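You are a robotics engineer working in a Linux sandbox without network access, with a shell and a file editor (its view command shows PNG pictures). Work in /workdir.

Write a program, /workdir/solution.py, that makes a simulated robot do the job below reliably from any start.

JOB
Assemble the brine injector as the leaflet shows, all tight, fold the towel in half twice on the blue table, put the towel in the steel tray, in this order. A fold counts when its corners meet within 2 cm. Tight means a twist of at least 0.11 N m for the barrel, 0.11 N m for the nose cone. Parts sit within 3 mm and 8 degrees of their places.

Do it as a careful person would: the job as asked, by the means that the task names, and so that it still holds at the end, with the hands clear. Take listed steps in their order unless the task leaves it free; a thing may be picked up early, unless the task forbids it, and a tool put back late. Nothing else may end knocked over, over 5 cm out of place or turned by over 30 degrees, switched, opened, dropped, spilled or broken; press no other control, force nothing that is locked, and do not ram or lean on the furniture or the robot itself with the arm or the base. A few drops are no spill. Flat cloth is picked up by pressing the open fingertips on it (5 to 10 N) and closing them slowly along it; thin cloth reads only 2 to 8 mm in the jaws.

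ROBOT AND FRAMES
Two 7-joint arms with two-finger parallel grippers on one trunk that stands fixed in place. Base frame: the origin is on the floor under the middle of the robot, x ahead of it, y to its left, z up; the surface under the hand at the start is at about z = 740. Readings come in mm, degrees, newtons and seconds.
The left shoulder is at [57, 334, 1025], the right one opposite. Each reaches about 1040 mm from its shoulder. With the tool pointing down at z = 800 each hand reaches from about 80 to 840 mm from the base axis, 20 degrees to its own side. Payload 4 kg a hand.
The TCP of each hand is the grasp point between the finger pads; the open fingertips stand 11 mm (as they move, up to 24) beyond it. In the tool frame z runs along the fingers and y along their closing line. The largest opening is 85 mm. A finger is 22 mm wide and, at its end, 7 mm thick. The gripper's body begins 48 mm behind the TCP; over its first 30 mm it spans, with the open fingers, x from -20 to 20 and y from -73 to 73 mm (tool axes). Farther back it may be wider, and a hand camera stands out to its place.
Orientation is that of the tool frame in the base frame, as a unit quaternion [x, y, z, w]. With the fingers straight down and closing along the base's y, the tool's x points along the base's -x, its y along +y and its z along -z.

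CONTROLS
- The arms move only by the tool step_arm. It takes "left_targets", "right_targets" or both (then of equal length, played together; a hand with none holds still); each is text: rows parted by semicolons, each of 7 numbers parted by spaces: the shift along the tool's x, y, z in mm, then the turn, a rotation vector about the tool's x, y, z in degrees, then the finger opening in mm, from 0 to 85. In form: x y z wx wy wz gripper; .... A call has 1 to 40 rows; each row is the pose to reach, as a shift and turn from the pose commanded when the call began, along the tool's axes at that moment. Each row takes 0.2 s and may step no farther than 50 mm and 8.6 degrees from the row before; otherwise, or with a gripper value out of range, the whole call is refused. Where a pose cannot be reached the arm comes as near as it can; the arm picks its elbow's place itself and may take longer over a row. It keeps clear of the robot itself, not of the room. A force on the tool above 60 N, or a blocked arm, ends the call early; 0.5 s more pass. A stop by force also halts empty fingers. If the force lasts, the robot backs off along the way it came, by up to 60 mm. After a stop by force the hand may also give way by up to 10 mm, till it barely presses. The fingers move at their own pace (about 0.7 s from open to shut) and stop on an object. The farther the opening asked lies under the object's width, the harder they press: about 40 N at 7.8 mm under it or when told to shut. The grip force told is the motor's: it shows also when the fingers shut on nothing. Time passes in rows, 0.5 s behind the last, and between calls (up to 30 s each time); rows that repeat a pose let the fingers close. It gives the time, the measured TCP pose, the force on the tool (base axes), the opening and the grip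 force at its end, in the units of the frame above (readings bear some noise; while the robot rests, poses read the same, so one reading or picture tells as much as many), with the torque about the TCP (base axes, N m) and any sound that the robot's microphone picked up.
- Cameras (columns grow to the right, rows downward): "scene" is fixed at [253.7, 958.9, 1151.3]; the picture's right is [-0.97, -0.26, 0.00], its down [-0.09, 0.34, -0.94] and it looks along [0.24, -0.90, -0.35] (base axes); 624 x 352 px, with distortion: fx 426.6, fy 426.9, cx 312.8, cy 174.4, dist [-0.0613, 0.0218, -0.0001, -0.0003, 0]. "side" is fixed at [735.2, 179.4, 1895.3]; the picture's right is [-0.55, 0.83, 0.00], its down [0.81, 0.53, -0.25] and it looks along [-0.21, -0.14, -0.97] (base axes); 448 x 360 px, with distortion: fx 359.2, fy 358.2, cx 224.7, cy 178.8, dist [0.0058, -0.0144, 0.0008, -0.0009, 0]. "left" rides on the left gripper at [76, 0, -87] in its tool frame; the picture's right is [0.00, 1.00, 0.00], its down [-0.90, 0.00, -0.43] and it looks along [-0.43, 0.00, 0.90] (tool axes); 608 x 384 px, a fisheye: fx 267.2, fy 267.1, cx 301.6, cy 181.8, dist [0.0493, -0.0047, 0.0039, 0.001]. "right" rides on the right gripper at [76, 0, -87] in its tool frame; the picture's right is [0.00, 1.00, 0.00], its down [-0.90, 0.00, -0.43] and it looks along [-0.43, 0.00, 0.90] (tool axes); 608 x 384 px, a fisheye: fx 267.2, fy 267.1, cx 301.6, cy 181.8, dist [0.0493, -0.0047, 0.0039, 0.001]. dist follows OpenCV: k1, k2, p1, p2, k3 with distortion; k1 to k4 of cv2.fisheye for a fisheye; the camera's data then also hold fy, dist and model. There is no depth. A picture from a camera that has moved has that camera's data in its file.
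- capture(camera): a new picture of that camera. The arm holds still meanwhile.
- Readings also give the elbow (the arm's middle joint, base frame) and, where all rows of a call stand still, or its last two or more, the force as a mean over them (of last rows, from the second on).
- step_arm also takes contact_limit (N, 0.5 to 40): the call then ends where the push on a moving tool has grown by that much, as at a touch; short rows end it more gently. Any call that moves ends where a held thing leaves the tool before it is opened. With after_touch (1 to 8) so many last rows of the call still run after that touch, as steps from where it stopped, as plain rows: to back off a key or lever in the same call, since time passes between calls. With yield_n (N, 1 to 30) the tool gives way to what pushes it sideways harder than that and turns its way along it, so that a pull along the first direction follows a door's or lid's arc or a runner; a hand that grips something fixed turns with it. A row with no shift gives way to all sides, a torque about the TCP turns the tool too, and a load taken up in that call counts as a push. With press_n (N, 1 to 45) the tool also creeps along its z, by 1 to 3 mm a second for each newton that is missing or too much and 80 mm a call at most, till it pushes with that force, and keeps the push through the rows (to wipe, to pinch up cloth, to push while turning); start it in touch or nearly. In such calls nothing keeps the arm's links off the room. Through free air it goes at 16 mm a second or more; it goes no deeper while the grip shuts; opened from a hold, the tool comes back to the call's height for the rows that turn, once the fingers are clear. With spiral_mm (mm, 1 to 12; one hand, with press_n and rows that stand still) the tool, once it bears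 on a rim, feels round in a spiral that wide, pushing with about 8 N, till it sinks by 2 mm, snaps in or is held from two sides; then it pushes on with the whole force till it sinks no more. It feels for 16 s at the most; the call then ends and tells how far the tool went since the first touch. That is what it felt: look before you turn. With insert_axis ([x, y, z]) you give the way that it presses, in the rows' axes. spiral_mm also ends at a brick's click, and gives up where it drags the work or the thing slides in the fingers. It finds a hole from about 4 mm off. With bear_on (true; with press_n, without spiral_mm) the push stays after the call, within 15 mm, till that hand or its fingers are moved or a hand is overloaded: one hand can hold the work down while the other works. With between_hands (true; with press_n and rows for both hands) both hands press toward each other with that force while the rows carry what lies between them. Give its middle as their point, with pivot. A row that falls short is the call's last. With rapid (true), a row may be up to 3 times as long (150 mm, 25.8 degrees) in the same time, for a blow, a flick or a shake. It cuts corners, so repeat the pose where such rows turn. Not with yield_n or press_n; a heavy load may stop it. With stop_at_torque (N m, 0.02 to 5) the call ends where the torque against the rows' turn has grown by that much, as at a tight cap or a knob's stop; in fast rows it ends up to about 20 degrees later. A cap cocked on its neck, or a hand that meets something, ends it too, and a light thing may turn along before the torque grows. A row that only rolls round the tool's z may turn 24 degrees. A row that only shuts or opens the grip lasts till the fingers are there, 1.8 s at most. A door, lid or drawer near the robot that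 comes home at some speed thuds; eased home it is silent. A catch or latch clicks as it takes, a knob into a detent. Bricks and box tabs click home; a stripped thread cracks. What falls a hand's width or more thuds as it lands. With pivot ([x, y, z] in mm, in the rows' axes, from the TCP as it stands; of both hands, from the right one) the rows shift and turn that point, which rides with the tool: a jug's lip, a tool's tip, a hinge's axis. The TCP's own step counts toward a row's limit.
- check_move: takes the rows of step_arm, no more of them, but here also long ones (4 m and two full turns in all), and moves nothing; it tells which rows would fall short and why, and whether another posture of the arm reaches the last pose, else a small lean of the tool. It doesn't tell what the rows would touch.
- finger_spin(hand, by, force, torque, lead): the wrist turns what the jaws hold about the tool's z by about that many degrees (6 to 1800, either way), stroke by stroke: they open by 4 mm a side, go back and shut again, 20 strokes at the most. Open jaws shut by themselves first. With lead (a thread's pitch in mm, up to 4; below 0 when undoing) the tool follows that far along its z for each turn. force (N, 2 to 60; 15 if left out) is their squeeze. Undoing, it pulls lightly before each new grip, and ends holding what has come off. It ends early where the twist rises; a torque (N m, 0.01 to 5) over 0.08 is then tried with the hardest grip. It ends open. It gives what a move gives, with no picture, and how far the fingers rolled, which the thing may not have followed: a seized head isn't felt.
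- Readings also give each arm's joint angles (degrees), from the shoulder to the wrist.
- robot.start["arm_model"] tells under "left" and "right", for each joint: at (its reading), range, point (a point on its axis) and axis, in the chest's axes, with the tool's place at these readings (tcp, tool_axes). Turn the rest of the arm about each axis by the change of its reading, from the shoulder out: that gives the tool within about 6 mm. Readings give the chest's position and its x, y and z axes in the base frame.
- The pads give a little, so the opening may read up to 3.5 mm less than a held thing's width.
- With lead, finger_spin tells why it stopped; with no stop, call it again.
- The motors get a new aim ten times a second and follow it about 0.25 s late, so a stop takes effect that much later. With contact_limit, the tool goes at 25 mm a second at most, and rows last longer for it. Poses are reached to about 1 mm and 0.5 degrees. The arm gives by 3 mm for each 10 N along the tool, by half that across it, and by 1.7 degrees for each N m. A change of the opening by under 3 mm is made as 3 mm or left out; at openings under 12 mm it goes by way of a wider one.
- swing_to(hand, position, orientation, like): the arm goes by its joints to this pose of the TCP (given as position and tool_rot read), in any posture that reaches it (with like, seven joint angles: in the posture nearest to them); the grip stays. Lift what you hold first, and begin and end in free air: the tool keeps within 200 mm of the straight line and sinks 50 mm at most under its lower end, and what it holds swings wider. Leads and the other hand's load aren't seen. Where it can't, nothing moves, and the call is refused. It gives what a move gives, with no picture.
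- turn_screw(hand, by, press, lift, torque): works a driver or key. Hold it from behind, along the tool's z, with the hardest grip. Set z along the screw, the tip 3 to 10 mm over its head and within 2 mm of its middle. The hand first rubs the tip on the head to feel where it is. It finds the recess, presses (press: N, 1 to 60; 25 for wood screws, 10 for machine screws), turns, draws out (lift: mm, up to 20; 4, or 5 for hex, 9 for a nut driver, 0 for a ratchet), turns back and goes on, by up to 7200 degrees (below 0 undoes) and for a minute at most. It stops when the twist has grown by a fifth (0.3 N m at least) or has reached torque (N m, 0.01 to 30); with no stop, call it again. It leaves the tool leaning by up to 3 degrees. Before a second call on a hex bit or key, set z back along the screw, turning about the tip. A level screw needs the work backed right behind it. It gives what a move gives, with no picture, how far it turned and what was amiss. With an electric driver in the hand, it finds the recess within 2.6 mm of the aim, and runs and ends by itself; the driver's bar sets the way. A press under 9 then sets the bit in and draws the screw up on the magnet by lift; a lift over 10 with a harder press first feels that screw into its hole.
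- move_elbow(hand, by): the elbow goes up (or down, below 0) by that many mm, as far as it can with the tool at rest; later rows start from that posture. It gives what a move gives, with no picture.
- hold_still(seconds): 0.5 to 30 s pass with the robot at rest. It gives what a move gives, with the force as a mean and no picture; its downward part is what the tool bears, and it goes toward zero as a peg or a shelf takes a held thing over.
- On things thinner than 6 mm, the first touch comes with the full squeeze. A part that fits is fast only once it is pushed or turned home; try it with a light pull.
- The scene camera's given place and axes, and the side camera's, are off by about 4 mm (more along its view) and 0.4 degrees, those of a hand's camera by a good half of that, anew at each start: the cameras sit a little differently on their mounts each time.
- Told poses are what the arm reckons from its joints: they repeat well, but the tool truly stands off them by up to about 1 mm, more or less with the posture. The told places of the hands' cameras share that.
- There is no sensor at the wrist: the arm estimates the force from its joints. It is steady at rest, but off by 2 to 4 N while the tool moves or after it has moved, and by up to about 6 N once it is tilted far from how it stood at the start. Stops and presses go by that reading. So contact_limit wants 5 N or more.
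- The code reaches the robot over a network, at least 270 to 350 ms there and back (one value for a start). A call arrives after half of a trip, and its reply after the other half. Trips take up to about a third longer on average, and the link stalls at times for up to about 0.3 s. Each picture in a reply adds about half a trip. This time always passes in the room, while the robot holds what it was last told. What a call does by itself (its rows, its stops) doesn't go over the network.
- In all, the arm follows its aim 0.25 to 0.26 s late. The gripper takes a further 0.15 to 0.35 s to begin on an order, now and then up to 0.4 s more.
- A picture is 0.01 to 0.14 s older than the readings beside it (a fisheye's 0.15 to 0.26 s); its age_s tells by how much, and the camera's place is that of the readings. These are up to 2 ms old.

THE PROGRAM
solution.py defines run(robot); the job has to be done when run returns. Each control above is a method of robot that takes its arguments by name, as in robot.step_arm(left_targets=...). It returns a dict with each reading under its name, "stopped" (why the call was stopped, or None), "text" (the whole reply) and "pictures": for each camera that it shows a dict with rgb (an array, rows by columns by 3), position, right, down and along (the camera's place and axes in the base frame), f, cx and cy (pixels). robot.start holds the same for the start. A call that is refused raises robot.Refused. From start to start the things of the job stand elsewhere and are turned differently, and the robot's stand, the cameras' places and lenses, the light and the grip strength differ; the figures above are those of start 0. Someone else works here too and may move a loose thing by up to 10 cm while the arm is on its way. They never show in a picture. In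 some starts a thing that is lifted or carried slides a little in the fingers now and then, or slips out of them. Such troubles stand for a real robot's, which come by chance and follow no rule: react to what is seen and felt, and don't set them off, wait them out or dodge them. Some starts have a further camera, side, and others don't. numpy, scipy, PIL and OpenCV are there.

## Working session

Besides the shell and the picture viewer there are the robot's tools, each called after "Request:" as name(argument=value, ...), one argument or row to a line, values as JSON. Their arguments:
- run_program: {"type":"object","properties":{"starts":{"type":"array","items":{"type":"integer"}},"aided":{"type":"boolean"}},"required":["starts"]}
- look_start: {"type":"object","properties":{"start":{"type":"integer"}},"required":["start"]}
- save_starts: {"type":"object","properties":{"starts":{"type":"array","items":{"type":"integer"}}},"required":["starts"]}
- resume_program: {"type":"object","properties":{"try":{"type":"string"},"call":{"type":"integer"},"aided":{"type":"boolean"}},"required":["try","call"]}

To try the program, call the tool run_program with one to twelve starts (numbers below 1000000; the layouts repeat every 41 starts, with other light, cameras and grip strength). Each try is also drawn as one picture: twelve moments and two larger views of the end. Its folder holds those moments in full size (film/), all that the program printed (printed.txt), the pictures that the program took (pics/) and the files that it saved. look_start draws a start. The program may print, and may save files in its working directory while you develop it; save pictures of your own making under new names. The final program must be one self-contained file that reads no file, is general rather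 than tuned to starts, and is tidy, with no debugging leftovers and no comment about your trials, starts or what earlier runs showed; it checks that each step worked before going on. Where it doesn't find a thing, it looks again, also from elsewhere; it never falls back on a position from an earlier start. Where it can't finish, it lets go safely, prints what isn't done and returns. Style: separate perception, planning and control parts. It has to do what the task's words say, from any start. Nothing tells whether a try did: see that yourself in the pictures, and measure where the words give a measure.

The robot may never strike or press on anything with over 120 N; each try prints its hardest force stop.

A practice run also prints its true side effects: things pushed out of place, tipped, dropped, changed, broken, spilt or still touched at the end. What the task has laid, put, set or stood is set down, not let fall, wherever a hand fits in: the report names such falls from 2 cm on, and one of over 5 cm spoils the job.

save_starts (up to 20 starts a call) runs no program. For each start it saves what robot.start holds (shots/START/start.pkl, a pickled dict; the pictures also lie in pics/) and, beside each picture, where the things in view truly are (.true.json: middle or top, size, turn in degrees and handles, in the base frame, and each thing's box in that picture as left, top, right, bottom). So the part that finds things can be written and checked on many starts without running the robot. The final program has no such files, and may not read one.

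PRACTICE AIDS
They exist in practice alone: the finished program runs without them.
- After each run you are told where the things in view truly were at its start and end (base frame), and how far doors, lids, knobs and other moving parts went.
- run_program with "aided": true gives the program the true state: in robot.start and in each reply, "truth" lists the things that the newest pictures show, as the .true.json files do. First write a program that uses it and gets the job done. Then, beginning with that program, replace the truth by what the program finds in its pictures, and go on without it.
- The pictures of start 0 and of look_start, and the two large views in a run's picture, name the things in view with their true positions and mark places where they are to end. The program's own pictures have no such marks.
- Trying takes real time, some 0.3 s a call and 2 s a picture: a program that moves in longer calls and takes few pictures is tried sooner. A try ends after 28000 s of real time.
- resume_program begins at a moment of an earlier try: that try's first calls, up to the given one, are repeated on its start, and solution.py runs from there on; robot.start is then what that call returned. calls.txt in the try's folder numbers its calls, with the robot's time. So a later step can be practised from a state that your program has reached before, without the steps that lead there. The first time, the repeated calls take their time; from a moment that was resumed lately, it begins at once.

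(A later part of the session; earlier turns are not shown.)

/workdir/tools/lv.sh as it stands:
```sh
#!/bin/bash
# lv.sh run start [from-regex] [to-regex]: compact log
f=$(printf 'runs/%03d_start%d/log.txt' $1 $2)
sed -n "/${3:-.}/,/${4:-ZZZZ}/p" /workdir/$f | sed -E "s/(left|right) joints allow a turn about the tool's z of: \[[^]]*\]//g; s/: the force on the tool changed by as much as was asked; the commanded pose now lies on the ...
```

```bash
cd /workdir && cat src/c_things.py src/g_parts.py
```

```text
# ---------------------------------------------------------------------------
# The hand and the things of the job. Parts are given upright, as assembled, with z = 0 at their lower end.
# ---------------------------------------------------------------------------

TABLE_Z = 740.0
CAMERA = Pose(vec(76, 0, -87), turn(Y, -25.73) @ turn(Z, 90))


def fingertip(opening):
    """How far the fingertips stand beyond the TCP."""
    return math.sqrt(57.15 ** 2 - (opening / 2 - 5.4) ** 2) - 32.5


def hand_shape(opening):
    """The parts of a hand that can hide things from a camera."""
    half, tip = opening / 2, fingertip(opening)
    sides = [box for s in (-1, 1) for box in (
        Box((-11.5, s * half, tip - 38), (11.5, s * (half + 7.5), tip + 0.5)),
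        Box((-9.5, s * half, tip - 38), (9.5, s * (half + 13), tip - 6)),
        Box((-19, s * half, tip - 62), (19, s * (half + 34), tip - 35)))]
    return Shape(*sides, Box((-20, -45, -100), (20, 45, -47)), Lathe((45, -310), (40, -100)),
                 Box((62, -20, -118), (100, 20, -92)))


def on_table(x, y, yaw=0.0):
    return Pose(vec(x, y, TABLE_Z), turn(Z, yaw))


TABLE = Body(Shape(Box((-1500, -1500, -200), (1500, 1500, 0))), on_table(0, 0))
TABLE_TOP = Shape(Box((-350, -625, -1), (350, 625, 0)))
STAND = Shape(Box((-70, -55, 0), (40, 55, 12)),
              *(Box((8.6 * i, 22 * j, 12), (16.1 * i, 42 * j, 82.5)) for i in (-1, 1) for j in (-1, 1)),
              *(Box((-8.6, 29 * j, 12), (8.6, 42 * j, 22)) for j in (-1, 1)), Lathe((3.2, 12), (3.2, 20), at=(-52, 0)))
BOARD = Shape(Box((-155, -60, 0), (155, 60, 10)))
BOARD_PEGS = Shape(*(Lathe((2.8, 10), (2.8, top), at=at) for at, top in (((0, -33), 19), ((0, 33), 31), ((-60, 33), 23))),
                   *(Box((125 + 9 * s, -28, 10), (125 + 14 * s, 28, 18)) for s in (-1, 1)))
TRAY = Shape(Box((-127, -107, 0), (127, 107, 4)), *(Box((123 * s, -107, 0), (127 * s, 107, 25)) for s in (-1, 1)),
             *(Box((-127, 103 * s, 0), (127, 107 * s, 25)) for s in (-1, 1)))
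LEAFLET_LEAN = turn(Y, -63)
LEAFLET = Shape(Box((0, -212, -4), (298, 212, 2)))


@dataclasses.dataclass(frozen=True)
class Grip:
    """A stretch along a part's z that the pads may hold."""

    low: float
    high: float
    width: float
    wing: float = 0.0  # how far out along the part's y it lies; there the pads close along x only


@dataclasses.dataclass(eq=False)
class Part:
    name: str
    colour: str
    pieces: tuple
    grips: tuple
    seat: float  # height of its lower end over the table, once assembled
    entry: float  # the same, where it first meets what takes it
    bearer: str  # the thing that takes it
    joint: str = "loose"  # or "push", "screw"
    place: float = 0.0  # along the stand's x
    slide: float = 0.0  # the last of its way, where no hand fits in
    bore: float = 0.0  # radius of a blind hole in the lower end
    either_way_up: bool = False
    wings: bool = False  # it has a side, along its y, that has to line up with the forks
    holder: tuple = ()  # where the drying board has a holder for it
    least_score: float = 0.42  # of a match that counts as seeing it

    def __post_init__(self):
        self.shape = Shape(*self.pieces)
        self.depth = self.entry - self.seat - self.slide

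    def at(self, pose, play=(0,) * 6, frame=None):
        return Body(self.shape, pose, play, frame, self.colour)


PLUNGER = Part("plunger", "black", (Box((-8, -28, 0), (8, 28, 16)), Lathe((4, 16), (4, 119), colour="steel")),
               (Grip(70, 119, 8),), 12, 83, "stand", wings=True, holder=(125, 0), least_score=0.27)
COLLAR = Part("dose collar", "purple", (Lathe((10.5, 0), (10.5, 14)),),
              (Grip(0, 14, 21),), 28, 131, "plunger", slide=26, either_way_up=True)
SPRING = Part("return spring", "steel", (Lathe((6.3, 0), (6.3, 28)),),
              (Grip(0, 28, 13.5),), 42, 131, "plunger", slide=5, either_way_up=True, least_score=0.38)
CAP = Part("winged cap", "red", (Lathe((18, 0), (18, 7)), Lathe((13.3, 7), (13.3, 15)),
                                 Box((-7.5, 18, 0), (7.5, 40, 15)), Box((-7.5, -18, 0), (7.5, -40, 15))),
           (Grip(0, 7, 36), Grip(0, 15, 15, 31), Grip(0, 15, 15, -31)), 70, 131, "plunger", wings=True)
PISTON = Part("piston", "yellow", (Lathe((13, 0), (13, 16.5), (10, 19)),),
              (Grip(0, 16.5, 26),), 119, 131, "plunger", "push", bore=4)
BARREL = Part("barrel", "steel", (Lathe((16.5, 0), (16.5, 80)),),
              (Grip(0, 80, 33),), 77, 138, "piston", "screw", either_way_up=True, least_score=0.18)
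CONE = Part("nose cone", "green", (Lathe((20.5, 0), (20.5, 15.5), (4.5, 23)), Lathe((3.6, 23), (3.6, 32))),
            (Grip(0, 15.5, 41),), 145, 157, "barrel", "screw")
NEEDLE = Part("needle", "brass", (Lathe((7, 0), (7, 17.5), (3, 20)), Lathe((1.9, 20), (1.9, 62), colour="steel")),
              (Grip(0, 17.5, 14),), 168, 177, "nose cone", "push", holder=(60, -33))
GUARD = Part("needle guard", "orange", (Lathe((7, 0), (7, 51.5), (6, 53)),),
             (Grip(0, 51.5, 14),), 183, 231, "needle", "push", bore=4)
NOZZLE = Part("wide nozzle", "black", (Lathe((7.5, 0), (7.5, 20)), Lathe((3.5, 20), (3.5, 40))),
              (Grip(0, 20, 15), Grip(23, 40, 7)), 12, 20, "stand", "push", place=-52)
PARTS = (PLUNGER, COLLAR, SPRING, CAP, PISTON, BARREL, CONE, NEEDLE, GUARD, NOZZLE)
PART_NAMED = {part.name: part for part in PARTS}


# ---------------------------------------------------------------------------
# Perception: the parts
# ---------------------------------------------------------------------------

def known_edges(view, bodies):
    """How far the edges of these bodies' boxes account for each of the view's edges."""
    drawn = np.zeros(view.edges.shape, np.uint8)
    for body, piece in ((body, piece) for body in bodies for piece in body.shape.pieces if isinstance(piece, Box)):
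        for i, j in ((i, i | bit) for i in range(8) for bit in (1, 2, 4) if not i & bit):
            points = body.pose @ np.linspace(piece.vertices[i], piece.vertices[j], 2 + int(body.shape.extent / 30))
            for a, b in itertools.pairwise(view.project(points)):
                if norm(b - a) < 200:
                    cv2.line(drawn[(round(bearing(b - a) / 30) + 3) % 6], np.int32(a + 0.5), np.int32(b + 0.5), 1, 5)
    return (drawn | np.roll(drawn, 1, 0) | np.roll(drawn, -1, 0)) * np.float32(0.85)


class Evidence:
    """What one view says for and against a part at each pixel, given the other things that are known."""

    def __init__(self, view, part, things):
        self.view, self.part = view, part
        others = {name: body for name, body in things.items() if name not in ("table", "table top", "board", part.name)}
        self.hiding = [*view.hiding, *(body for name, body in others.items() if name != "towel")]
        taken = view.silhouette([body for name, body in others.items() if name in PART_NAMED], 1) | ~view.open_to_view
        stand = view.silhouette([things["stand"]], 1)
        cluttered = view.silhouette([others[name] for name in ("towel", "leaflet", "tray") if name in others], 2)
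        self.edges = view.edges * np.float32(view.open_to_view)
        if part.colour in GREYS:
            cluttered |= ~view.silhouette([things["table top"]])
            self.edges = self.edges * (1 - known_edges(view, [things[name] for name in ("stand", "board", "table top")]))
            self.edges *= np.where(taken | cluttered, np.float32(0.25), np.float32(1))
        self.regions = {}
        for colour in {piece.colour or part.colour for piece in part.pieces}:
            region = 2 * (self.shine(stand) if colour == "steel" else view.likeness(colour)) - 1
            doubtful = cluttered if colour in GREYS else (cluttered | stand) & (region < 0)
            self.regions[colour] = np.where(taken | doubtful, np.float32(-0.1), region)

    def shine(self, stand):
        """Steel is grey or full of glints; against the stand it is the cooler of the two."""
        warmth = self.view.tint[..., 0] - self.view.tint[..., 1]
        cooler = under(warmth, np.median(warmth[stand]) - 0.045, 0.03) if stand.any() else 0
        grey = self.view.likeness("steel") * np.where(stand, np.maximum(cooler, 0.4), 1)
        return np.float32(np.maximum(grey, over(cv2.GaussianBlur(self.edges.max(0), (0, 0), 2.5), 0.65, 0.12)))

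    def scores(self, R, middles):
        """How well the part, turned as R, fits with its middle at each of these nearby points."""
        shape, view, centre = self.part.shape, self.view, middles.mean(0)
        pose = Pose(centre - R @ shape.middle, R)
        points, outwards, owners = outline(shape, pose, view.pose.p, spacing=shape.extent / 8)
        rim = view.project(points)
        normals = units(view.project(points + outwards) - rim)
        shifts = (view.project(middles) - view.project(centre))[:, None]
        height, width = view.light.shape

        def cells(pixels):
            moved = np.rint(pixels + shifts).astype(int)
            return np.clip(moved[..., 1], 0, height - 1), np.clip(moved[..., 0], 0, width - 1)

        directions = np.rint(np.degrees(np.arctan2(normals[:, 1], normals[:, 0])) / 30).astype(int) % 6
        total = self.edges[(directions, *cells(rim))].sum(1)
        for i, piece in enumerate(shape.pieces):
            region, own = self.regions[piece.colour or self.part.colour], owners == i
            core = (rim[own] + view.project(pose @ piece.vertices.mean(0))) / 2
            total += (region[cells(rim[own] - 1.6 * normals[own])] + region[cells(core)]).sum(1) / 2
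            total -= np.maximum(region[cells(rim[own] + 2.2 * normals[own])], 0).sum(1)
        return total / (2 * max(len(rim), 1))

    def ends_agree(self, body):
        """Above zero where a part with a blind hole shows a dark end and a full end where it should."""
        agreement = 0.0
        for end, side in ((0, -1), (body.shape.height, 1)):
            spots = body.pose @ (end * Z + 0.45 * self.part.bore * Lathe.CIRCLE[::6])
            facing = side * body.axis @ unit(self.view.pose.p - spots[0])
            if self.part.bore and facing > 0.2 and not hidden(spots, self.view.pose.p, self.hiding).any():
                pixels = self.view.project(np.stack([spots, body.pose @ body.shape.samples(30)[:8]]))
                own = self.view.light[self.view.silhouette([body])]
                brightness = sample(self.view.light, pixels)[0].mean() / np.percentile(own, 60) if len(own) else 0.7
                agreement += side * np.clip((brightness - 0.68) / 0.2, -1, 1) * min(facing / 0.4, 1)
        return agreement


def match(evidence, body, reaches):
    """Fit a part's body to the views within its play; returns how well they then bear it out."""
    support = fit([Sighting(e.view, body, hiding=e.hiding, spacing=max(1.0, body.shape.extent / 22)) for e in evidence], reaches)
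    return 0.4 * support + 0.6 * np.mean([e.scores(body.pose.R, body.middle[None])[0] + 0.06 * e.ends_agree(body) for e in evidence])


def lies_of(part):
    """The ways in which a part may be turned where it rests, each with how unusual that is."""
    length = part.shape.extent
    lies = []
    for tilt in (0, 25, 50, 75, 90, 105, 130, 155, 180)[:5 if part.either_way_up else 9]:
        if (part.wings and tilt not in (0, 90, 180)) or (length > 20 and part is not CONE and tilt in (25, 50, 130, 155)):
            continue
        step = 360 if tilt in (0, 180) and not part.wings else 12 if length > 20 and tilt in (0, 75, 90, 105, 180) else 30
        span = 180 if (part.wings and tilt != 90) or (part.either_way_up and tilt == 90) else 360
        lies += [(turn(Z, yaw) @ turn(Y, tilt), 0.03 * (tilt % 90 > 0) + 0.02 * (tilt > 110)) for yaw in range(0, span, step)]
    return lies


def level_under(point, things):
    """The height of what a thing at this point rests on."""
    tops = [things[name].pose.p[2] + things[name].shape.pieces[0].high[2] for name in ("board", "stand", "tray") if name in things
            and things[name].shape.pieces[0].distance(things[name].pose.inverse() @ vec(*point[:2], TABLE_Z + 2)) < 0]
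    return max(tops, default=TABLE_Z)


def resting(part, middle, R, level):
    """The pose of a part turned as R, its middle over a point, its lowest point on a level."""
    lowest = ((part.shape.vertices - part.shape.middle) @ R[2]).min()
    return Pose(vec(*middle[:2], level - lowest) - R @ part.shape.middle, R)


def recognise(part, views, spot, things, reach):
    """The part as it best fits the pictures within reach of a spot, and its score."""
    views = [view for view in views if sample(np.float32(view.open_to_view), view.project(spot[None, None]))[0, 0] > 0.5]
    views = sorted(views, key=lambda view: norm(view.pose.p - spot))[:3]
    if not views:
        return None, 0.0
    evidence = [Evidence(view, part, things) for view in views]
    fixed = [things[name] for name in ("table", "board", "stand") if name in things]
    offsets = lattice(*[spaced(-reach, reach, max(2, reach / 11))] * 2, (0, 11))
    guesses = []
    for R, oddness in lies_of(part):
        middles = resting(part, spot, R, TABLE_Z) @ part.shape.middle + offsets
        scores = np.mean([e.scores(R, middles) for e in evidence], axis=0) - oddness
        guesses.append((scores.max(), Pose(middles[scores.argmax()] - R @ part.shape.middle, R)))
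    guesses.sort(key=lambda guess: -guess[0])

    def gap(pose):
        return min(thing.distance(pose @ part.shape.samples(6)).min() for thing in fixed)

    def judged(pose, play):
        body = part.at(pose, play)
        score = match(evidence, body, (5, 3, 2, 1.5))
        toppled = part.shape.height < 35 and not part.either_way_up and body.axis[2] < 0.5
        return score - 0.03 * max(abs(gap(body.pose)) - 2, 0) - 0.04 * toppled, body

    starts, results = [], []
    for rough, pose in guesses:
        if len(starts) < 4 and rough > guesses[0][0] - 0.15 and all(angle_between(pose.R[:, 2], s.R[:, 2]) > 40 for s in starts):
            starts.append(pose)
    if part.name in things and norm((things[part.name].middle - spot)[:2]) < reach:
        starts.append(things[part.name].pose)
    for pose in starts:
        score, body = judged(pose, (5, 5, 4, 12, 12, 12))
        results.append((score - 0.025, body))
        tilt = angle_between(body.axis, Z)
        if abs(wrap(tilt, 90)) < 15:
            upright = round(tilt / 90) != 1
            R = align(body.axis, Z * np.sign(body.axis[2]) if upright else body.axis * [1, 1, 0]) @ body.pose.R
            results.append(judged(resting(part, body.middle, R, level_under(body.middle, things)), (5, 5, 0.3, 0, 0, 12)))
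    score, body = max(results, key=lambda result: result[0])
    sight = unit(unit(body.middle - views[0].pose.p) - Z)
    return part.at(body.pose.shifted(sight * gap(body.pose) * (0 < gap(body.pose) < 5))), score


def likely_spots(part, views, things, count=6):
    """Places on the table where the pictures show a patch of the part's colour."""
    def shown(view):
        return np.maximum(Evidence(view, part, things).regions[part.colour], 0) * ~view.silhouette([things["leaflet"]], 12)

    top = TopView(views, shown, TABLE_Z + 14, step=3.0)
    inside = np.abs(things["table top"].pose.inverse() @ top.points) < TABLE_TOP.vertices.max(0) + (-9, -9, 99)
    patches, girth = np.nan_to_num(top.values) * inside.all(-1), np.ptp(part.pieces[0].vertices, axis=0).min()
    strength = ndimage.gaussian_filter(patches, girth / 8) - 0.8 * ndimage.gaussian_filter(patches, part.shape.extent / 2)
    spots = []
    while len(spots) < count and strength.max() > 0.07:
        peak = top.points[np.unravel_index(strength.argmax(), strength.shape)]
        near = np.linalg.norm(top.points - peak, axis=-1) < 1.4 * part.shape.extent + 8
        spots.append(np.average(top.points[near], axis=0, weights=np.maximum(strength[near], 1e-4) ** 2))
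        strength[near] = 0
    return spots


def search(part, views, things, doubt):
    """The best match for the part anywhere on the table, and its score less the doubt of its place."""
    spots = [things["board"].pose @ vec(*side * vec(*part.holder), 20) for side in (1, -1) if part.holder]
    spots += likely_spots(part, views, things)
    if part.colour == "steel":
        spots += [things["stand"].pose @ vec(x, y, 20) for x in (-45, 5) for y in (-30, 30)]
    best = None, 0.0
    for spot in spots:
        body, score = recognise(part, views, spot, things, 14 + 0.4 * part.shape.extent)
        remoteness = max(min(norm(view.pose.p - spot) for view in views) - 380, 0) / 800
        if body:
            best = max(best, (body, score - remoteness - doubt(body)), key=lambda found: found[1])
        if best[1] > 0.62:
            break
    return best


class StandViews:
    """Pictures of the stand from the working hand and the helping hand, their cameras set right by what is known there."""

    def __init__(self, views, things, bearer, hiding=()):
        stand = things["stand"]
        self.target = stand if bearer == "stand" else things[bearer].at(things[bearer].pose, (1.2, 1.2, 1.2, 0.3, 0.3, 0))
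        self.cameras = list(zip(views[::-1], (loose_mount(1.5, 0.2), loose_mount(0.7, 0.1))))
        self.others = [body for name, body in things.items() if name not in ("table", "table top", "board")]
        self.known = [Sighting(view, body, mount, [*view.hiding, *hiding, *(b for b in self.others if b is not own)], spacing, weight)
                      for view, mount in self.cameras
                      for body, own, spacing, weight in ((self.target, things[bearer], 1.0, 1.0), (stand, stand, 3.0, 0.15))]
        fit(self.known, (7, 5, 3, 2))

    def mouth(self, part):
        """Where the part's lower end first meets what takes it."""
        return self.target.pose @ (vec(part.place, 0, part.entry) if part.bearer == "stand" else self.target.shape.height * Z)

    def sightings(self, body, steady=False):
        return [Sighting(view, body, Body(None, mount.pose, frame=mount.frame) if steady else mount, [*view.hiding, *self.others], 0.8)
                for view, mount in self.cameras]

    def best_fit(self, guesses, reaches):
        """Of these (body, doubt) the one that fits best, moved on to its outline, and its support less its doubt."""
        return max(((body, fit(self.sightings(body, True), reaches) - doubt) for body, doubt in guesses), key=lambda found: found[1])

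    def held(self, part, pose, tool):
        """A held part near the pose that it should have, and its support. It may have slid or swung between the pads."""
        pads = tool @ Pose(12 * Z)
        body, support = self.best_fit([(part.at(pose, (2, 0.5, 2, 0.3, 0.45, 0.45), pads), 0)], (3.5, 2.5, 2, 1.5))
        if support < 0.62:
            slides = [pads @ Pose(vec(x, 0, z), turn(Y, swing)) @ pads.inverse() for x, z, swing in itertools.chain(
                lattice((-5, 0, 5), (-5, 0, 5, 10), [0]), lattice([0], (0, 6), (-30, -20, -10, 10, 20, 30)))]
            slid = self.best_fit([(part.at(slide @ pose, (3, 0.5, 3, 0.3, 2, 0.6), pads), 0.1) for slide in slides], (6, 4, 2.5, 1.5))
            body, support = max((body, support), slid, key=lambda found: found[1])
        fit(self.known + self.sightings(body), (2, 1.5))
        return body, support

    def seated(self, part, pose):
        """A part on the stand at or above this pose, and its support."""
        guesses = [(part.at(pose.shifted(rise * Z), (0.7, 0.7, 3, 0.2, 0.2, 1)), rise / 150) for rise in (0, 5, 10)]
        return self.best_fit(guesses, (4, 2.5, 2, 1.5))
```

```bash
cd /workdir && cat src/h_plan2.py src/j_scout.py
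```

```text
# ---------------------------------------------------------------------------
# Planning: how to hold a part
# ---------------------------------------------------------------------------

@dataclasses.dataclass(eq=False)
class Hold:
    tool: Pose  # in the part's frame
    width: float
    slant: tuple  # (azimuth, tilt) of the fingers against the part's axis
    backoff: float  # how far the open hand draws back till it is clear of the part
    cost: float


@dataclasses.dataclass
class Access:
    """The hand at a part, where it takes it up or lets it go."""

    hold: Hold
    part: Pose
    opening: float
    lift: float
    cost: float
    joints: np.ndarray = None  # rows: at the part, drawn back, lifted
    lean: tuple = (0, 0, 0)  # of the hand once it is drawn back

    @property
    def tool(self):
        return self.part @ self.hold.tool

    @property
    def back(self):
        return (self.tool @ Pose(-self.hold.backoff * Z)).turned(from_rotvec(self.lean))

    @property
    def over(self):
        return self.tool.shifted(self.lift * Z)

    @property
    def stops(self):
        return list(zip((self.tool, self.back, self.over), self.joints))


def shortfall(value, enough):
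    """From 1 at nothing to 0 at enough."""
    return np.maximum(1 - value / enough, 0) ** 2


@functools.cache
def holds_of(part):
    """The ways in which the pads get a fair hold of a part."""
    holds = {}
    tilts = (0, 12, 24, 35, 45, 55, 70, 90, 110, 135)[:8 if part.either_way_up else 10]
    for grip in part.grips:
        tip, line = fingertip(grip.width), lattice([0], [grip.wing], spaced(grip.low, grip.high, 0.5))
        azimuths = (90, 270) if grip.wing else range(0, 360, 30) if part.wings else (0,)
        spots = lattice(np.linspace(grip.high, grip.low, 5), (0, -7, 7), (2, 3.5, 5, 8, 12, 18))
        for slant in itertools.product(azimuths, {sign * tilt for tilt in tilts for sign in (1, -1)}):
            R = down(*slant)
            for height, aside, depth in spots:
                tool = Pose(vec(0, grip.wing, height) - R @ vec(aside, 0, tip - depth), R)
                local = tool.inverse() @ line
                touched = local[(np.abs(local[:, 0]) < 10) & (local[:, 2] < tip - 1) & (local[:, 2] > tip - 35)]
                key = (grip, slant, *np.rint(tool.p @ R / min(1.5, (grip.high - grip.low) / 7)))
                if len(touched) < 7 or key in holds:
                    continue
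                x, _, z = touched.mean(0)
                cost = (3 * shortfall(len(touched) / 2, 12) + shortfall(len(touched) / 2, 26) + (x / 8) ** 2
                        + max(tip - z - 16, 0) / 4 + abs(slant[1]) / 40 + 4 * (grip is not part.grips[0]))
                backoff = np.clip(tip - (tool.inverse() @ part.shape.vertices)[:, 2].min() + 25, 45, 95)
                holds[key] = Hold(tool, grip.width, slant, backoff, cost)
        for key in [key for key in holds if key[0] is grip]:
            balls = placed_at(hand_balls(grip.width + 2), [holds[key].tool])[0]
            if (part.shape.distance(balls[:, :3]) - balls[:, 3] * np.where(balls[:, 3] > 5, 1.15, 1)).min() < 0.5:
                del holds[key]
    return list(holds.values())


def end_holds_of(part):
    """Holds from end to end, which are good only for putting a lying part elsewhere."""
    length, R = part.shape.height, down(0, 90) @ turn(Z, 90)
    return [Hold(Pose(part.shape.middle - R @ vec(aside, 0, fingertip(length) - depth), R), length, (), 55, 8 - depth / 2 + abs(aside) / 4)
            for aside in range(-8, 9, 2) for depth in (2, 4) if length < 72]


def likenesses(part, pose, either_way=True):
    """The poses in which a part looks the same; the first has its y level."""
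    if part.wings:
        return [pose @ Pose(np.zeros(3), turn(Z, spin)) for spin in (0, 180)]
    poses = [pose] + [pose @ Pose(part.shape.height * Z, turn(Y, 180))] * (part.either_way_up and either_way)
    return [one @ Pose(np.zeros(3), turn(Z, bearing(one.R[2]) + spin)) for one in poses for spin in range(0, 360, 15)]


class Station:
    """One end of a transfer: the poses a part may have there, and how far it is lifted from them."""

    LEVELS = ("table", "board")

    def __init__(self, planner, arm, part, poses, lift=40.0, costs=0.0):
        self.planner, self.arm, self.part, self.poses, self.lift = planner, arm, part, poses, lift
        self.costs = np.zeros(len(poses)) + costs
        self.p, self.R = np.array([pose.p for pose in poses]), np.array([pose.R for pose in poses])
        self.guesses = {}

    def guess(self, holds):
        """For each hold and pose a first guess of the cost, from the arm's reach and the table alone."""
        fresh = {hold.slant: hold for hold in sorted(holds, key=lambda hold: -hold.cost) if hold.slant not in self.guesses}
        for slant, hold in fresh.items():
            tools = [pose @ hold.tool for pose in self.poses]
            spans = np.array([norm(t.p - self.arm.kinematics.hand * t.R[:, 2] - self.arm.kinematics.shoulder) for t in tools])
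            usable = np.flatnonzero((spans < 760) & (self.R[:, 2] @ hold.tool.R[:, 2] < 0.3))
            cost = np.full(len(tools), np.inf)
            if len(usable):
                cost[usable] = np.minimum(self.arm.kinematics.postures([tools[i] for i in usable])[1].min(1), 8)
            self.guesses[slant] = cost + self.costs + self.skew(self.R @ hold.tool.R)
        lowest = [self.p[:, 2] + ((hold.tool @ hand_balls(hold.width)[:, :3]) @ self.R[:, 2].T - hand_balls(hold.width)[:, 3:]).min(0)
                  for hold in holds]
        return np.where(np.array(lowest) > TABLE_Z + 1, [self.guesses[hold.slant] for hold in holds], np.inf)

    @staticmethod
    def skew(R):
        """What it costs that the fingers don't close on a level line."""
        return (R[:, 2, 1] / 0.25) ** 2

    def crowding(self, opening, p, R, shifts):
        """What it costs that the hand comes near things, at these poses and shifted from them."""
        balls = hand_balls(opening) + np.outer(hand_balls(opening)[:, 3] > 20, (0, 0, 0, 7))
        balls = np.concatenate([placed(balls, p + shift, R) for shift in shifts], 1)
        levels = gaps(balls, [self.planner.things[name] for name in self.LEVELS], 6).min(1)
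        others = gaps(balls, self.planner.obstacles(*self.LEVELS, "towel", self.part.name), 8).min(1)
        towel = gaps(balls, [self.planner.things["towel"]], 10).min(1)
        cost = 2 * shortfall(levels, 6) + 4 * shortfall(others, 8) + np.minimum(1 - towel / 10, 2)
        return np.where((levels > 1) & (others > 1.2), cost, np.inf)

    def best(self, hold, guesses):
        """The cheapest access with this hold, or None."""
        rows = np.argsort(guesses)[:min(np.isfinite(guesses).sum(), 48)]
        p, R = self.p[rows] + self.R[rows] @ hold.tool.p, self.R[rows] @ hold.tool.R
        cost = self.crowding(hold.width, p, R, [rise * Z for rise in (0, min(15, self.lift), self.lift / 2, self.lift)])
        rows, p, R, cost = (values[np.isfinite(cost)] for values in (rows, p, R, cost))
        if not len(rows):
            return None
        back = [-way * R[:, :, 2] for way in (0, 10, 22, hold.backoff)]
        openings = np.minimum(hold.width + vec(13, 6), 85)
        spread = np.array([self.crowding(opening, p, R, back) + extra for opening, extra in zip(openings, (0, 1.5))])
        cost = cost + spread.min(0) + self.skew(R)
        for i in np.argsort(cost + guesses[rows])[:4]:
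            access = Access(hold, self.poses[rows[i]], openings[spread[:, i].argmin()], self.lift, cost[i] + self.costs[rows[i]])
            if np.isfinite(cost[i]):
                access.joints, strain = self.planner.posture(self.arm, [access.tool, access.back, access.over])
                if np.isfinite(strain):
                    return dataclasses.replace(access, cost=access.cost + strain)
        return None


def plan_transfer(holds, stations, patience=40):
    """The cheapest accesses to the stations that share one hold, or None."""
    guesses = [station.guess(holds) for station in stations]
    bounds = np.array([hold.cost for hold in holds]) + sum(guess.min(1) for guess in guesses)
    best, least = None, np.inf
    for i in np.argsort(bounds):
        patience -= best is not None
        if bounds[i] >= least - 0.2 or not patience:
            break
        accesses = []
        for station, guess in zip(stations, guesses):
            if None not in accesses:
                accesses.append(station.best(holds[i], guess[i]))
        cost = np.inf if None in accesses else holds[i].cost + sum(access.cost for access in accesses)
        if cost < least:
            best, least = accesses, cost
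    return best, least


def matched(part, old, new):
    """Of the poses in which the part looks as at the new one, that nearest to the old."""
    if part.wings:
        return min(likenesses(part, new), key=lambda pose: old.gap(pose)[1])
    axis = new.R[:, 2] * (np.sign(new.R[:, 2] @ old.R[:, 2]) if part.either_way_up else 1)
    R = align(old.R[:, 2], axis) @ old.R
    return Pose(new @ part.shape.middle - R @ part.shape.middle, R)


def seat_pose(part, stand):
    return stand.pose @ Pose(vec(part.place, 0, part.seat))


def seat_station(planner, arm, part):
    pose = seat_pose(part, planner.things["stand"]).shifted(part.slide * Z)
    return Station(planner, arm, part, likenesses(part, pose, False), part.depth + 35)


def pick_station(planner, arm, part, pose):
    """A part that is on its way on to its seat has to be lifted right off."""
    above = pose @ part.shape.middle - seat_pose(part, planner.things["stand"]) @ part.shape.middle
    threaded = norm(above[:2]) < 6 and above[2] > -4
    return Station(planner, arm, part, likenesses(part, pose), 40 + threaded * max(part.entry - part.seat - above[2], 0))


def plan_spin(planner, arm, part, pose):
    """The access from straight above to a part on its thread, or None. Leaning as it rises spares the arm's reach."""
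    hold = min((hold for hold in holds_of(part) if hold.slant == (0, 0) and abs(hold.tool.p[0]) < 1), key=lambda hold: hold.cost)
    lean = 7 * unit(np.cross(Z, arm.kinematics.shoulder - pose.p))
    accesses = [Access(hold, spun, hold.width + 16, 10, 0, lean=lean) for spun in likenesses(part, pose, False)]
    for access in accesses:
        access.joints, access.cost = planner.posture(arm, [access.tool, access.back, access.over])
    return min((access for access in accesses if access.joints is not None), key=lambda access: access.cost, default=None)


def free_spot(things, part):
    """A place on the table with room round it and in easy reach."""
    spots = things["stand"].pose @ lattice(range(-260, 61, 15), range(-230, 331, 15), [8])
    others = [body for name, body in things.items() if name not in ("table", "table top", part.name)]
    room = gaps(np.pad(spots, ((0, 0), (0, 1))), others, 150) - part.shape.extent
    rim = (TABLE_TOP.vertices.max(0) - np.abs(things["table top"].pose.inverse() @ spots))[:, :2].min(1) - part.shape.extent
    cost = 12 * shortfall(room, 65) + 12 * shortfall(rim, 55) + np.linalg.norm((spots - vec(490, 280, 0))[:, :2] / (90, 200), axis=1)
    return spots[cost.argmin()]


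def rest_station(planner, arm, part):
    """Ways to set a part down in a free place, at what it costs the first arm to get it from there on to its seat."""
    spot, seat, poses, costs = free_spot(planner.things, part), seat_station(planner, planner.arms[0], part), [], []
    lies = [(np.eye(3), 2.0 * (part.shape.height > 45))]
    lies += [(turn(Z, yaw) @ turn(Y, 90), 6.0 * part.wings) for yaw in range(0, 180 if part.either_way_up else 360, 45)]
    for R, risk in lies:
        pick = pick_station(planner, seat.arm, part, resting(part, spot, R, TABLE_Z))
        poses += pick.poses
        costs += [risk + min(plan_transfer(holds_of(part), [pick, seat], 8)[1], 30)] * len(pick.poses)
    return Station(planner, arm, part, poses, costs=costs)


@dataclasses.dataclass
class Transfer:
    arm: Arm
    part: Part
    pick: Access
    place: Access
    kind: str  # "seat", "aside", or "push" with the fingers shut


def plan_push(planner, arm, part):
    """Pushing a part along with the shut fingers, out of a tight spot to where it can be taken, or None."""
    body, options = planner.things[part.name], []
    station, points = pick_station(planner, arm, part, body.pose), body.pose @ part.shape.samples(6)
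    shut, floor = Hold(Pose(np.zeros(3)), 0.0, (), 70, 0), level_under(body.middle, planner.things)
    for angle, length in itertools.product(range(0, 360, 30), (25, 42)):
        way = planner.things["stand"].pose.R @ heading(angle)
        track = np.pad(points + np.linspace(0, length, 8)[:, None, None] * way, ((0, 0), (0, 0), (0, 1)))
        rubbing = -gaps(track + (0, 0, 2, 0), planner.obstacles(part.name, "towel"), 0).min()
        behind = vec(*body.middle[:2], floor + 3.5) - (((body.middle - points) @ way).max() + 13) * way
        tools = [Pose(behind + aside * np.cross(Z, way), down(bearing(way) + yaw)) @ Pose(-fingertip(0) * Z)
                 for aside in range(-10, 11) for yaw in (90, 270)]
        shifts = [*np.outer((15, 40, 70), Z), *np.outer(np.linspace(0, length + 5, 8), way), (length + 5) * way + 40 * Z]
        costs = station.crowding(0.0, np.array([t.p for t in tools]), np.array([t.R for t in tools]), shifts)
        shift = length * way
        options += [(cost + rubbing + norm((t.p - behind)[:2]) / 5 + length / 20, t, shift) for cost, t in zip(costs, tools) if rubbing < 7]
    tried = []
    for cost, tool, shift in sorted(options, key=lambda option: option[0]):
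        joints, _ = planner.posture(arm, [tool, tool.shifted(70 * Z), tool.shifted(shift)]) if cost < np.inf else (None, 0)
        if joints is not None and not any(shift is other for other in tried):
            tried.append(shift)
            moved, hold = body.pose.shifted(shift), dataclasses.replace(shut, tool=body.pose.inverse() @ tool)
            if plan_transfer(holds_of(part) + end_holds_of(part), [pick_station(planner, arm, part, moved)], 1)[0]:
                return Transfer(arm, part, *(Access(hold, pose, 0.0, 70, cost, joints) for pose in (body.pose, moved)), "push")
    return None


def plan_step(planner, arm, part, loose, final):
    """The next transfer towards getting a part on to its seat (final) or just elsewhere, or None.

    It may be a detour by a free place, the removal of a loose neighbour that is in the way, or a push."""
    def pick(subject):
        return pick_station(planner, arm, subject, planner.things[subject.name].pose)

    def detour(subject):
        return plan_transfer(holds_of(subject) + end_holds_of(subject), [pick(subject), rest_station(planner, arm, subject)])

    def distance(other):
        return planner.things[other.name].distance(planner.things[part.name].pose @ part.shape.vertices).min()

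    direct, cost = plan_transfer(holds_of(part), [pick(part), seat_station(planner, arm, part)]) if final else (None, np.inf)
    aside, total = detour(part) if cost > 9 else (None, np.inf)
    if direct or aside:
        return Transfer(arm, part, *aside, "aside") if total + 2 < cost else Transfer(arm, part, *direct, "seat")
    for other in sorted((other for other in loose if other is not part and other.name in planner.things), key=distance):
        aside = distance(other) < 25 and detour(other)[0]
        if aside:
            return Transfer(arm, other, *aside, "aside")
    return plan_push(planner, arm, part)


# ---------------------------------------------------------------------------
# Control: looking for things
# ---------------------------------------------------------------------------

class Scout:
    """Finds the things with the hands' cameras."""

    SEARCH_ORDER = (CAP, CONE, PISTON, COLLAR, GUARD, NEEDLE, PLUNGER, NOZZLE, BARREL, SPRING)

    def __init__(self, rig):
        self.rig, self.things = rig, rig.things
        self.doubted = []

    def overview(self):
        """Find the large things from high up; returns the views."""
        rig = self.rig
        views = [rig.view(arm, rig.robot.start["pictures"][arm.name]) for arm in rig.arms]
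        table, _ = locate_table(views)

        def over(y):
            places = lattice((-30, -80, -130, -200), (160, 180, 200), (-20, -30))
            return [Pose(table.p + (dx, y, 325), down(yaw, pitch)) for dx, yaw, pitch in places], np.arange(len(places)) / 12

        for left, right in ((330, -170), (130, -370), (450, -20)):
            with rig.avoiding(Body(Shape(Box((0, -600, 0), (340, 500, 265))), table)):
                rig.lead(rig.left, rig.choices(rig.left, *over(left)), 85, over(right))
            views += [rig.look(arm) for arm in rig.arms]
            for i, arm in enumerate(rig.arms if len(views) == 4 else ()):
                arm.mount = camera_mount(views[i::2], arm.width)
                for view in views[i::2]:
                    view.pose = view.pose @ arm.mount
            found = find_furniture(views)
            missing = [name for name, (_, score) in found.items() if score < 0.45]
            if not missing:
                self.things.update({name: body for name, (body, _) in found.items()})
                return views
        raise Failure(f"the {missing[0]} is not to be found")

    def survey(self):
        """Find everything that the job needs."""
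        rig, things = self.rig, self.things
        far = self.overview()
        table, middle = things["table top"].pose, things["stand"].pose @ vec(-10, 0, 35)
        with rig.avoiding(Body(Shape(Box((-340, -130, 0), (300, 615, 135))), table)):
            views = [self.look_down(table @ vec(x, 360, 0), 300) for x in (20, -130, -270)]
            for yaw in (230, 130):
                places = lattice((240, 265, 290), yaw + vec(-15, 0, 15), (-15, 0, 15))
                poses = [viewpoint(middle, distance, down(*angles)) for distance, *angles in places]
                views.append(self.look_from(rig.left, poses, places[:, 0] / 40))
        things["stand"], _ = refine(things["stand"], views[-2:], (5, 5, 1.5, 0, 0, 2), reaches=(5, 3, 2, 1.5))
        things["towel"] = find_towel(views + far[2:], things) or self.hunt_towel()
        for part in self.SEARCH_ORDER:
            body, score = search(part, views + far[2:3], things, self.doubt)
            if score > 0.7 * part.least_score:
                things[part.name] = body
        for part in self.SEARCH_ORDER:
            if part.name not in things:
                self.hunt(part, things["board"].middle)
        self.note_pegs()

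    def note_pegs(self):
        """The board's holders; it looks the same from both ends, but the plunger stands at one of them."""
        pose = self.things["board"].pose
        turned = (pose.inverse() @ self.things[PLUNGER.name].middle)[0] < 0
        self.things["pegs"] = Body(BOARD_PEGS, pose @ Pose(np.zeros(3), turn(Z, 180 * turned)))

    def look_from(self, arm, poses, costs, opening=85):
        rig = self.rig
        rig.lead(arm, rig.choices(arm, poses, costs), opening, rig.aside(rig.other(arm), poses[costs.argmin()].p), stay=True)
        return rig.look(arm)

    def look_down(self, spot, distance):
        """A view from above of the table round a spot."""
        places = lattice(distance + vec(0, 40, 80), (120, 150, 180, 210, 240), range(-50, 11, 10))
        poses = [viewpoint(vec(*spot[:2], TABLE_Z), far, down(*angles), 14) for far, *angles in places]
        costs = np.abs(places - (distance, 180, -10)) @ (1 / vec(60, 30, 20))
        return self.look_from(self.rig.left if spot[1] > -60 else self.rig.right, poses, costs)

    def close_look(self, arm, part, other_pose):
        """A near and open view of a part, that makes a good pair with one from another pose of the hand."""
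        body = self.things[part.name]
        places = lattice((170, 210, 260), range(0, 360, 20), (0, -20, 20, -40, -60))
        poses = [viewpoint(body.middle, distance, down(*angles), 4) for distance, *angles in places]
        points = body.pose @ body.shape.samples(15)
        screens = [other for other in self.rig.planner.obstacles(part.name, "table", "board", "pegs")
                   if other.distance(body.middle[None])[0] < 120]
        costs = [6 * unseen(points[::max(1, len(points) // 12)], pose, screens) + other_pose.gap(pose)[1] / 60
                 + abs(angle_between(pose @ CAMERA.p - body.middle, other_pose @ CAMERA.p - body.middle) - 45) / 12 for pose in poses]
        variety = 20 * self.doubt(body) * self.rig.chance.random(len(poses))
        return self.look_from(arm, poses, costs + places[:, 0] / 40 + variety, max(arm.opening, 25))

    def doubt(self, body):
        """What it counts against a match that closer looks there have shown no such part."""
        return 0.12 * sum(other.shape is body.shape and norm(other.middle - body.middle) < 20 for other in self.doubted)

    def confirm(self, part, views):
        """Set a part's pose by these views, the newest last; if they don't show it there, look for it. Tells which."""
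        known = self.things[part.name]
        body, score = recognise(part, views, known.middle, self.things, 12)
        if body:
            score = min(score, match([Evidence(views[-1], part, self.things)], body, (1.5,)))
        if body and score > part.least_score * max(1 - 2 * self.doubt(known), 0.5):
            self.things[part.name] = body
            return True
        self.doubted.append(self.things.pop(part.name))
        self.hunt(part, known.middle)
        return False

    def round_of_views(self, spot, distance):
        """Views of the table, of a spot first and then of all the rest, the nearest first."""
        spots = self.things["table top"].pose @ lattice((-230, -20, 190), (-470, -160, 150, 460), [0])
        for place in [spot, *sorted(spots, key=lambda place: norm(place - spot))]:
            try:
                view = self.look_down(place, distance)
            except Trouble:
                continue
            yield view

    def hunt(self, part, spot):
        """Look for a part that is not where it was."""
        best, views = (None, 0.0), []
        for view in self.round_of_views(spot, 290):
            views = [*views[-1:], view]
            best = max(best, search(part, views, self.things, self.doubt), key=lambda found: found[1])
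            if best[1] > part.least_score + 0.05:
                break
        if best[1] < 0.5 * part.least_score:
            raise Failure(f"the {part.name} is not to be found")
        self.things[part.name] = best[0]

    def hunt_towel(self):
        for view in self.round_of_views(self.things["table top"].pose @ vec(-200, 0, 0), 400):
            towel = find_towel([view], self.things)
            if towel:
                return towel
        raise Failure("the towel is not to be found")

    def find_again(self, name, finder):
        """Look where one of the large loose things is now."""
        for view in self.round_of_views(self.things[name].middle, 380):
            body, score = finder([view.without(self.things["leaflet"], self.things["stand"])])
            if score > 0.55:
                self.things[name] = body
                return
        raise Failure(f"the {name} is not to be found")
```

```bash
cd /workdir && cat tools/ls.sh; grep -n "=====" runs/010_start14/log.txt | head -30; awk '/===== plunger seat/,/===== dose collar seat/' runs/010_start1/log.txt | cut -c1-260 | head -70
```

```text
#!/bin/bash
# ls.sh run start [from] [to]: only the notable lines of a log
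/workdir/tools/lv.sh "$@" | grep -vE "^(SURVEY|SEARCH.*ZZ|MOUTH|TRAY| bottom[^T]*$| #[0-9]+ v[0-9]|FURN)" | awk '!/^ #/ || /stopped|heard|press_n|finger_spin|check/' | sed -E "s/; the commanded pose is now the measured one//; s/, 'insert_axis': \[[^]]*\]//; s/ cpu [0-9.]+//; s/ \(1 is at the shoulder\)//; s/; another posture of the arm reaches the last pose//; s/stopped in row ([0-9]+) \([a-z]+ hand\)/@\1/; s/ known \[[^]]*\]//; s/ pick z.*//; s/ z\[[0-9., ]*\]//; s/\.0([],])/\1/g" | cut -c1-${W:-200}
41:===== wide nozzle aside t=38
126:===== plunger seat t=265
161:===== dose collar seat t=320
196:===== return spring seat t=362
266:===== winged cap seat t=479
309:===== piston seat t=540
372:===== barrel seat t=644
===== plunger seat t=39
STEP cpu 2.9 left plunger seat (30, 0) hold [  0.    0.  113.4] costs [0. 0. 0.] open 21.0 21.0 pick z [-0. -0. -1.] place z [ 0.  0. -1.]
  #24 step_arm t=72.2 l [621.1 310.  880.2] F[-1.4 -1.4  1.8] w85.2  rows 7 q31  
  #25 v008_left_plunger-look.pkl
  #27 step_arm t=76.5 l [614.9 319.5 919.2] F[0.4 0.4 0.3] w21.6  rows 13 q87  
  #28 v009_left_plunger-look.pkl
SEEN plunger [614.6 320.  809.5] [-0. -0.  1.] scores 0.43 0.35 truth [615.0, 320.0, 809.0] t0 y-90 z[750.0, 869.0]
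  #29 step_arm t=80.4 l [614.9 319.6 870.7] F[-0.5 -0.1  0.8] w21.6 {'contact_limit': 8} rows 10 q6  
  #30 step_arm t=82.2 l [614.7 320.3 863.9] F[-0.1  0.6  1.9] w21.6 {'contact_limit': 6.0} rows 5 q0  
  #31 step_arm t=83.8 l [614.9 319.9 863.9] F[-1.4  0.7  2.1] w8.0  rows 1 q0  
  #32 step_arm t=85.7 l [614.8 320.7 903.8] F[ 1.4  0.2 -0.1] w8.0  rows 5 q4  
TAKEN width 8.0
  #34 step_arm t=92.0 l [579.9 168.9 971.3] F[ 1.7  0.2 -0.4] w8.0 r [617.   28.4 810.9] F[ 2.1 -5.6 -3.7] w85.2  rows 25 q172  
  #35 step_arm t=94.1 l [579.8 170.  944.2] F[-0.1  0.1  0. ] w8.0 {'contact_limit': 8} rows 6 q4  
   bottom [579.8 170.   90.8] 
  #36 v010_left_plunger-align.pkl
  #37 v011_right_plunger-align.pkl
HELD plunger [578.9 169.5 890.5] [0. 0. 1.] sup 0.48 change [-1.  -0.1 -0.1] [-0.  -0.4 -0.5] off [ 1.2  0.4 -8.7] known [0.66, 0.66, 0.87, 0.86] cpu 2.3 truth [579.0, 169.0, 890.0] t0 y88 z[830.0, 949.0]
MOUTH [579.7 169.7 822.2]
OFFSET
  #38 step_arm t=99.0 l [578.6 171.1 940.7] F[-0.3 -0.2 -1.1] w8.0 {'contact_limit': 6.25} rows 3 q1  
   bottom [578.  171.3  87.5] 
  #39 step_arm t=100.3 l [578.  171.5 938.2] F[-0.2 -0.2 -0.8] w8.0 {'contact_limit': 6.25} rows 2 q1  
   bottom [577.9 170.7  85. ] 
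  #40 step_arm t=102.7 l [580.1 171.  931.7] F[ 2.1 -0.5  2.2] w8.0 {'contact_limit': 6.0} rows 8 q0  
   bottom [579.9 170.8  78.5] 
  #41 step_arm t=106.8 l [578.1 170.8 877.5] F[1.6 0.  2.7] w8.0 {'contact_limit': 7.5} rows 15 q8 stopped in row 15 (left hand): the force on the tool changed by as much as was asked; the commanded pose now lies on the row's line, as far along as the tool got
   bottom [577.9 170.4  24.3] TOUCH
  #42 step_arm t=124.2 l [577.9 170.6 875.9] F[-2.   1.4  7.3] w8.0 {'press_n': 8, 'spiral_mm': 3.5, 'insert_axis': [-0.009679516024198791, -0.0025098745062746867, 0.9999500024998752]} rows 2 q1 the left tool went since the first touch: [-0.5, 0.0, -1.5] 
  #43 step_arm t=128.0 l [579.1 170.8 940.8] F[ 1.4 -0.3 -1.4] w8.0  rows 15 q8  
INSERT False [577.7 170.5  87.6]
  #45 step_arm t=129.9 l [579.8 169.6 971. ] F[0.2 0.1 0.3] w8.0  rows 2 q4  
  #46 swing_to t=131.3 r [617.6  27.9 860.7] F[ 2.3 -5.2 -4.5] w85.2   q5  dq 2
  #47 swing_to t=135.4 r [617.3  29.  812. ] F[ 1.5 -5.6 -4.4] w85.2   q61  dq 2
  #48 step_arm t=137.4 l [580.  169.4 944.2] F[-0.7  1.  -0.5] w8.0 {'contact_limit': 8} rows 6 q4  
   bottom [579.8 169.2  91. ] 
  #49 v012_left_plunger-align.pkl
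  #50 v013_right_plunger-align.pkl
HELD plunger [581.6 170.1 891.8] [-0.1 -0.   1. ] sup 0.41 change [ 2.2  0.2 -1.3] [-0.1  3.5 -1.3] off [ -5.2  -2.2 -10.2] known [0.65, 0.65, 0.88, 0.88] cpu 2.1 truth [582.0, 170.0, 891.0] t5 y92 z[830.0, 952.0]
  #51 step_arm t=141.7 l [581.3 170.2 943.6] F[ 0.1  0.1 -0.3] w8.0 {'contact_limit': 8} rows 1 q4  
   bottom [579.8 169.   91.7] 
  #52 v014_left_plunger-align.pkl
  #53 v015_right_plunger-align.pkl
HELD plunger [580.2 169.6 890.5] [0. 0. 1.] sup 0.50 change [ 0.4 -0.1  0.6] [ 0.2  0.  -0.4] off [-0.3  0.1 -8.8] known [0.65, 0.65, 0.85, 0.85] cpu 2.2 truth [580.0, 170.0, 889.0] t1 y90 z[829.0, 949.0]
MOUTH [579.7 169.7 822.2]
  #54 step_arm t=146.6 l [581.  170.9 940. ] F[ 0.5 -0.6 -0.2] w8.0 {'contact_limit': 6.25} rows 3 q0  
   bottom [579.7 170.2  87.4] 
  #55 step_arm t=147.8 l [580.2 169.9 937.2] F[ 1.7 -0.1 -0.9] w8.0 {'contact_limit': 6.25} rows 2 q0  
   bottom [579.7 169.9  84.6] 
  #56 step_arm t=150.2 l [580.7 170.  930.2] F[0.8 0.1 1. ] w8.0 {'contact_limit': 6.0} rows 8 q1  
   bottom [579.8 168.7  77.6] 
  #57 step_arm t=154.1 l [580.6 170.8 871.7] F[0.5 0.6 0.4] w8.0 {'contact_limit': 7.5} rows 15 q8  
   bottom [579.8 170.2  19.1] 
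  #58 step_arm t=156.8 l [581.  170.5 865.7] F[1.1 0.1 1.9] w8.0 {'contact_limit': 6.1} rows 12 q0 stopped in row 10 (left hand): the force on the tool changed by as much as was asked; the commanded pose now lies on the row's line, as far along as the tool got
   bottom [580.2 169.9  13.1] TOUCH
INSERT True [580.2 169.9  13.1]
  #59 step_arm t=159.0 l [581.1 170.6 865.6] F[1.1 0.3 1.5] w21.6  rows 4 q0  
  #60 step_arm t=161.3 l [584.  171.4 920.6] F[-1.1 -0.5 -2. ] w21.6  rows 7 q8  
  #61 v016_left_plunger-done.pkl
  #62 v017_right_plunger-done.pkl
SEATED plunger [580.4 169.4  10.1] rise -1.2 sup 0.62 truth [580.0, 170.0, 811.0] t0 y90 z[752.0, 871.0]
===== dose collar seat t=161
```

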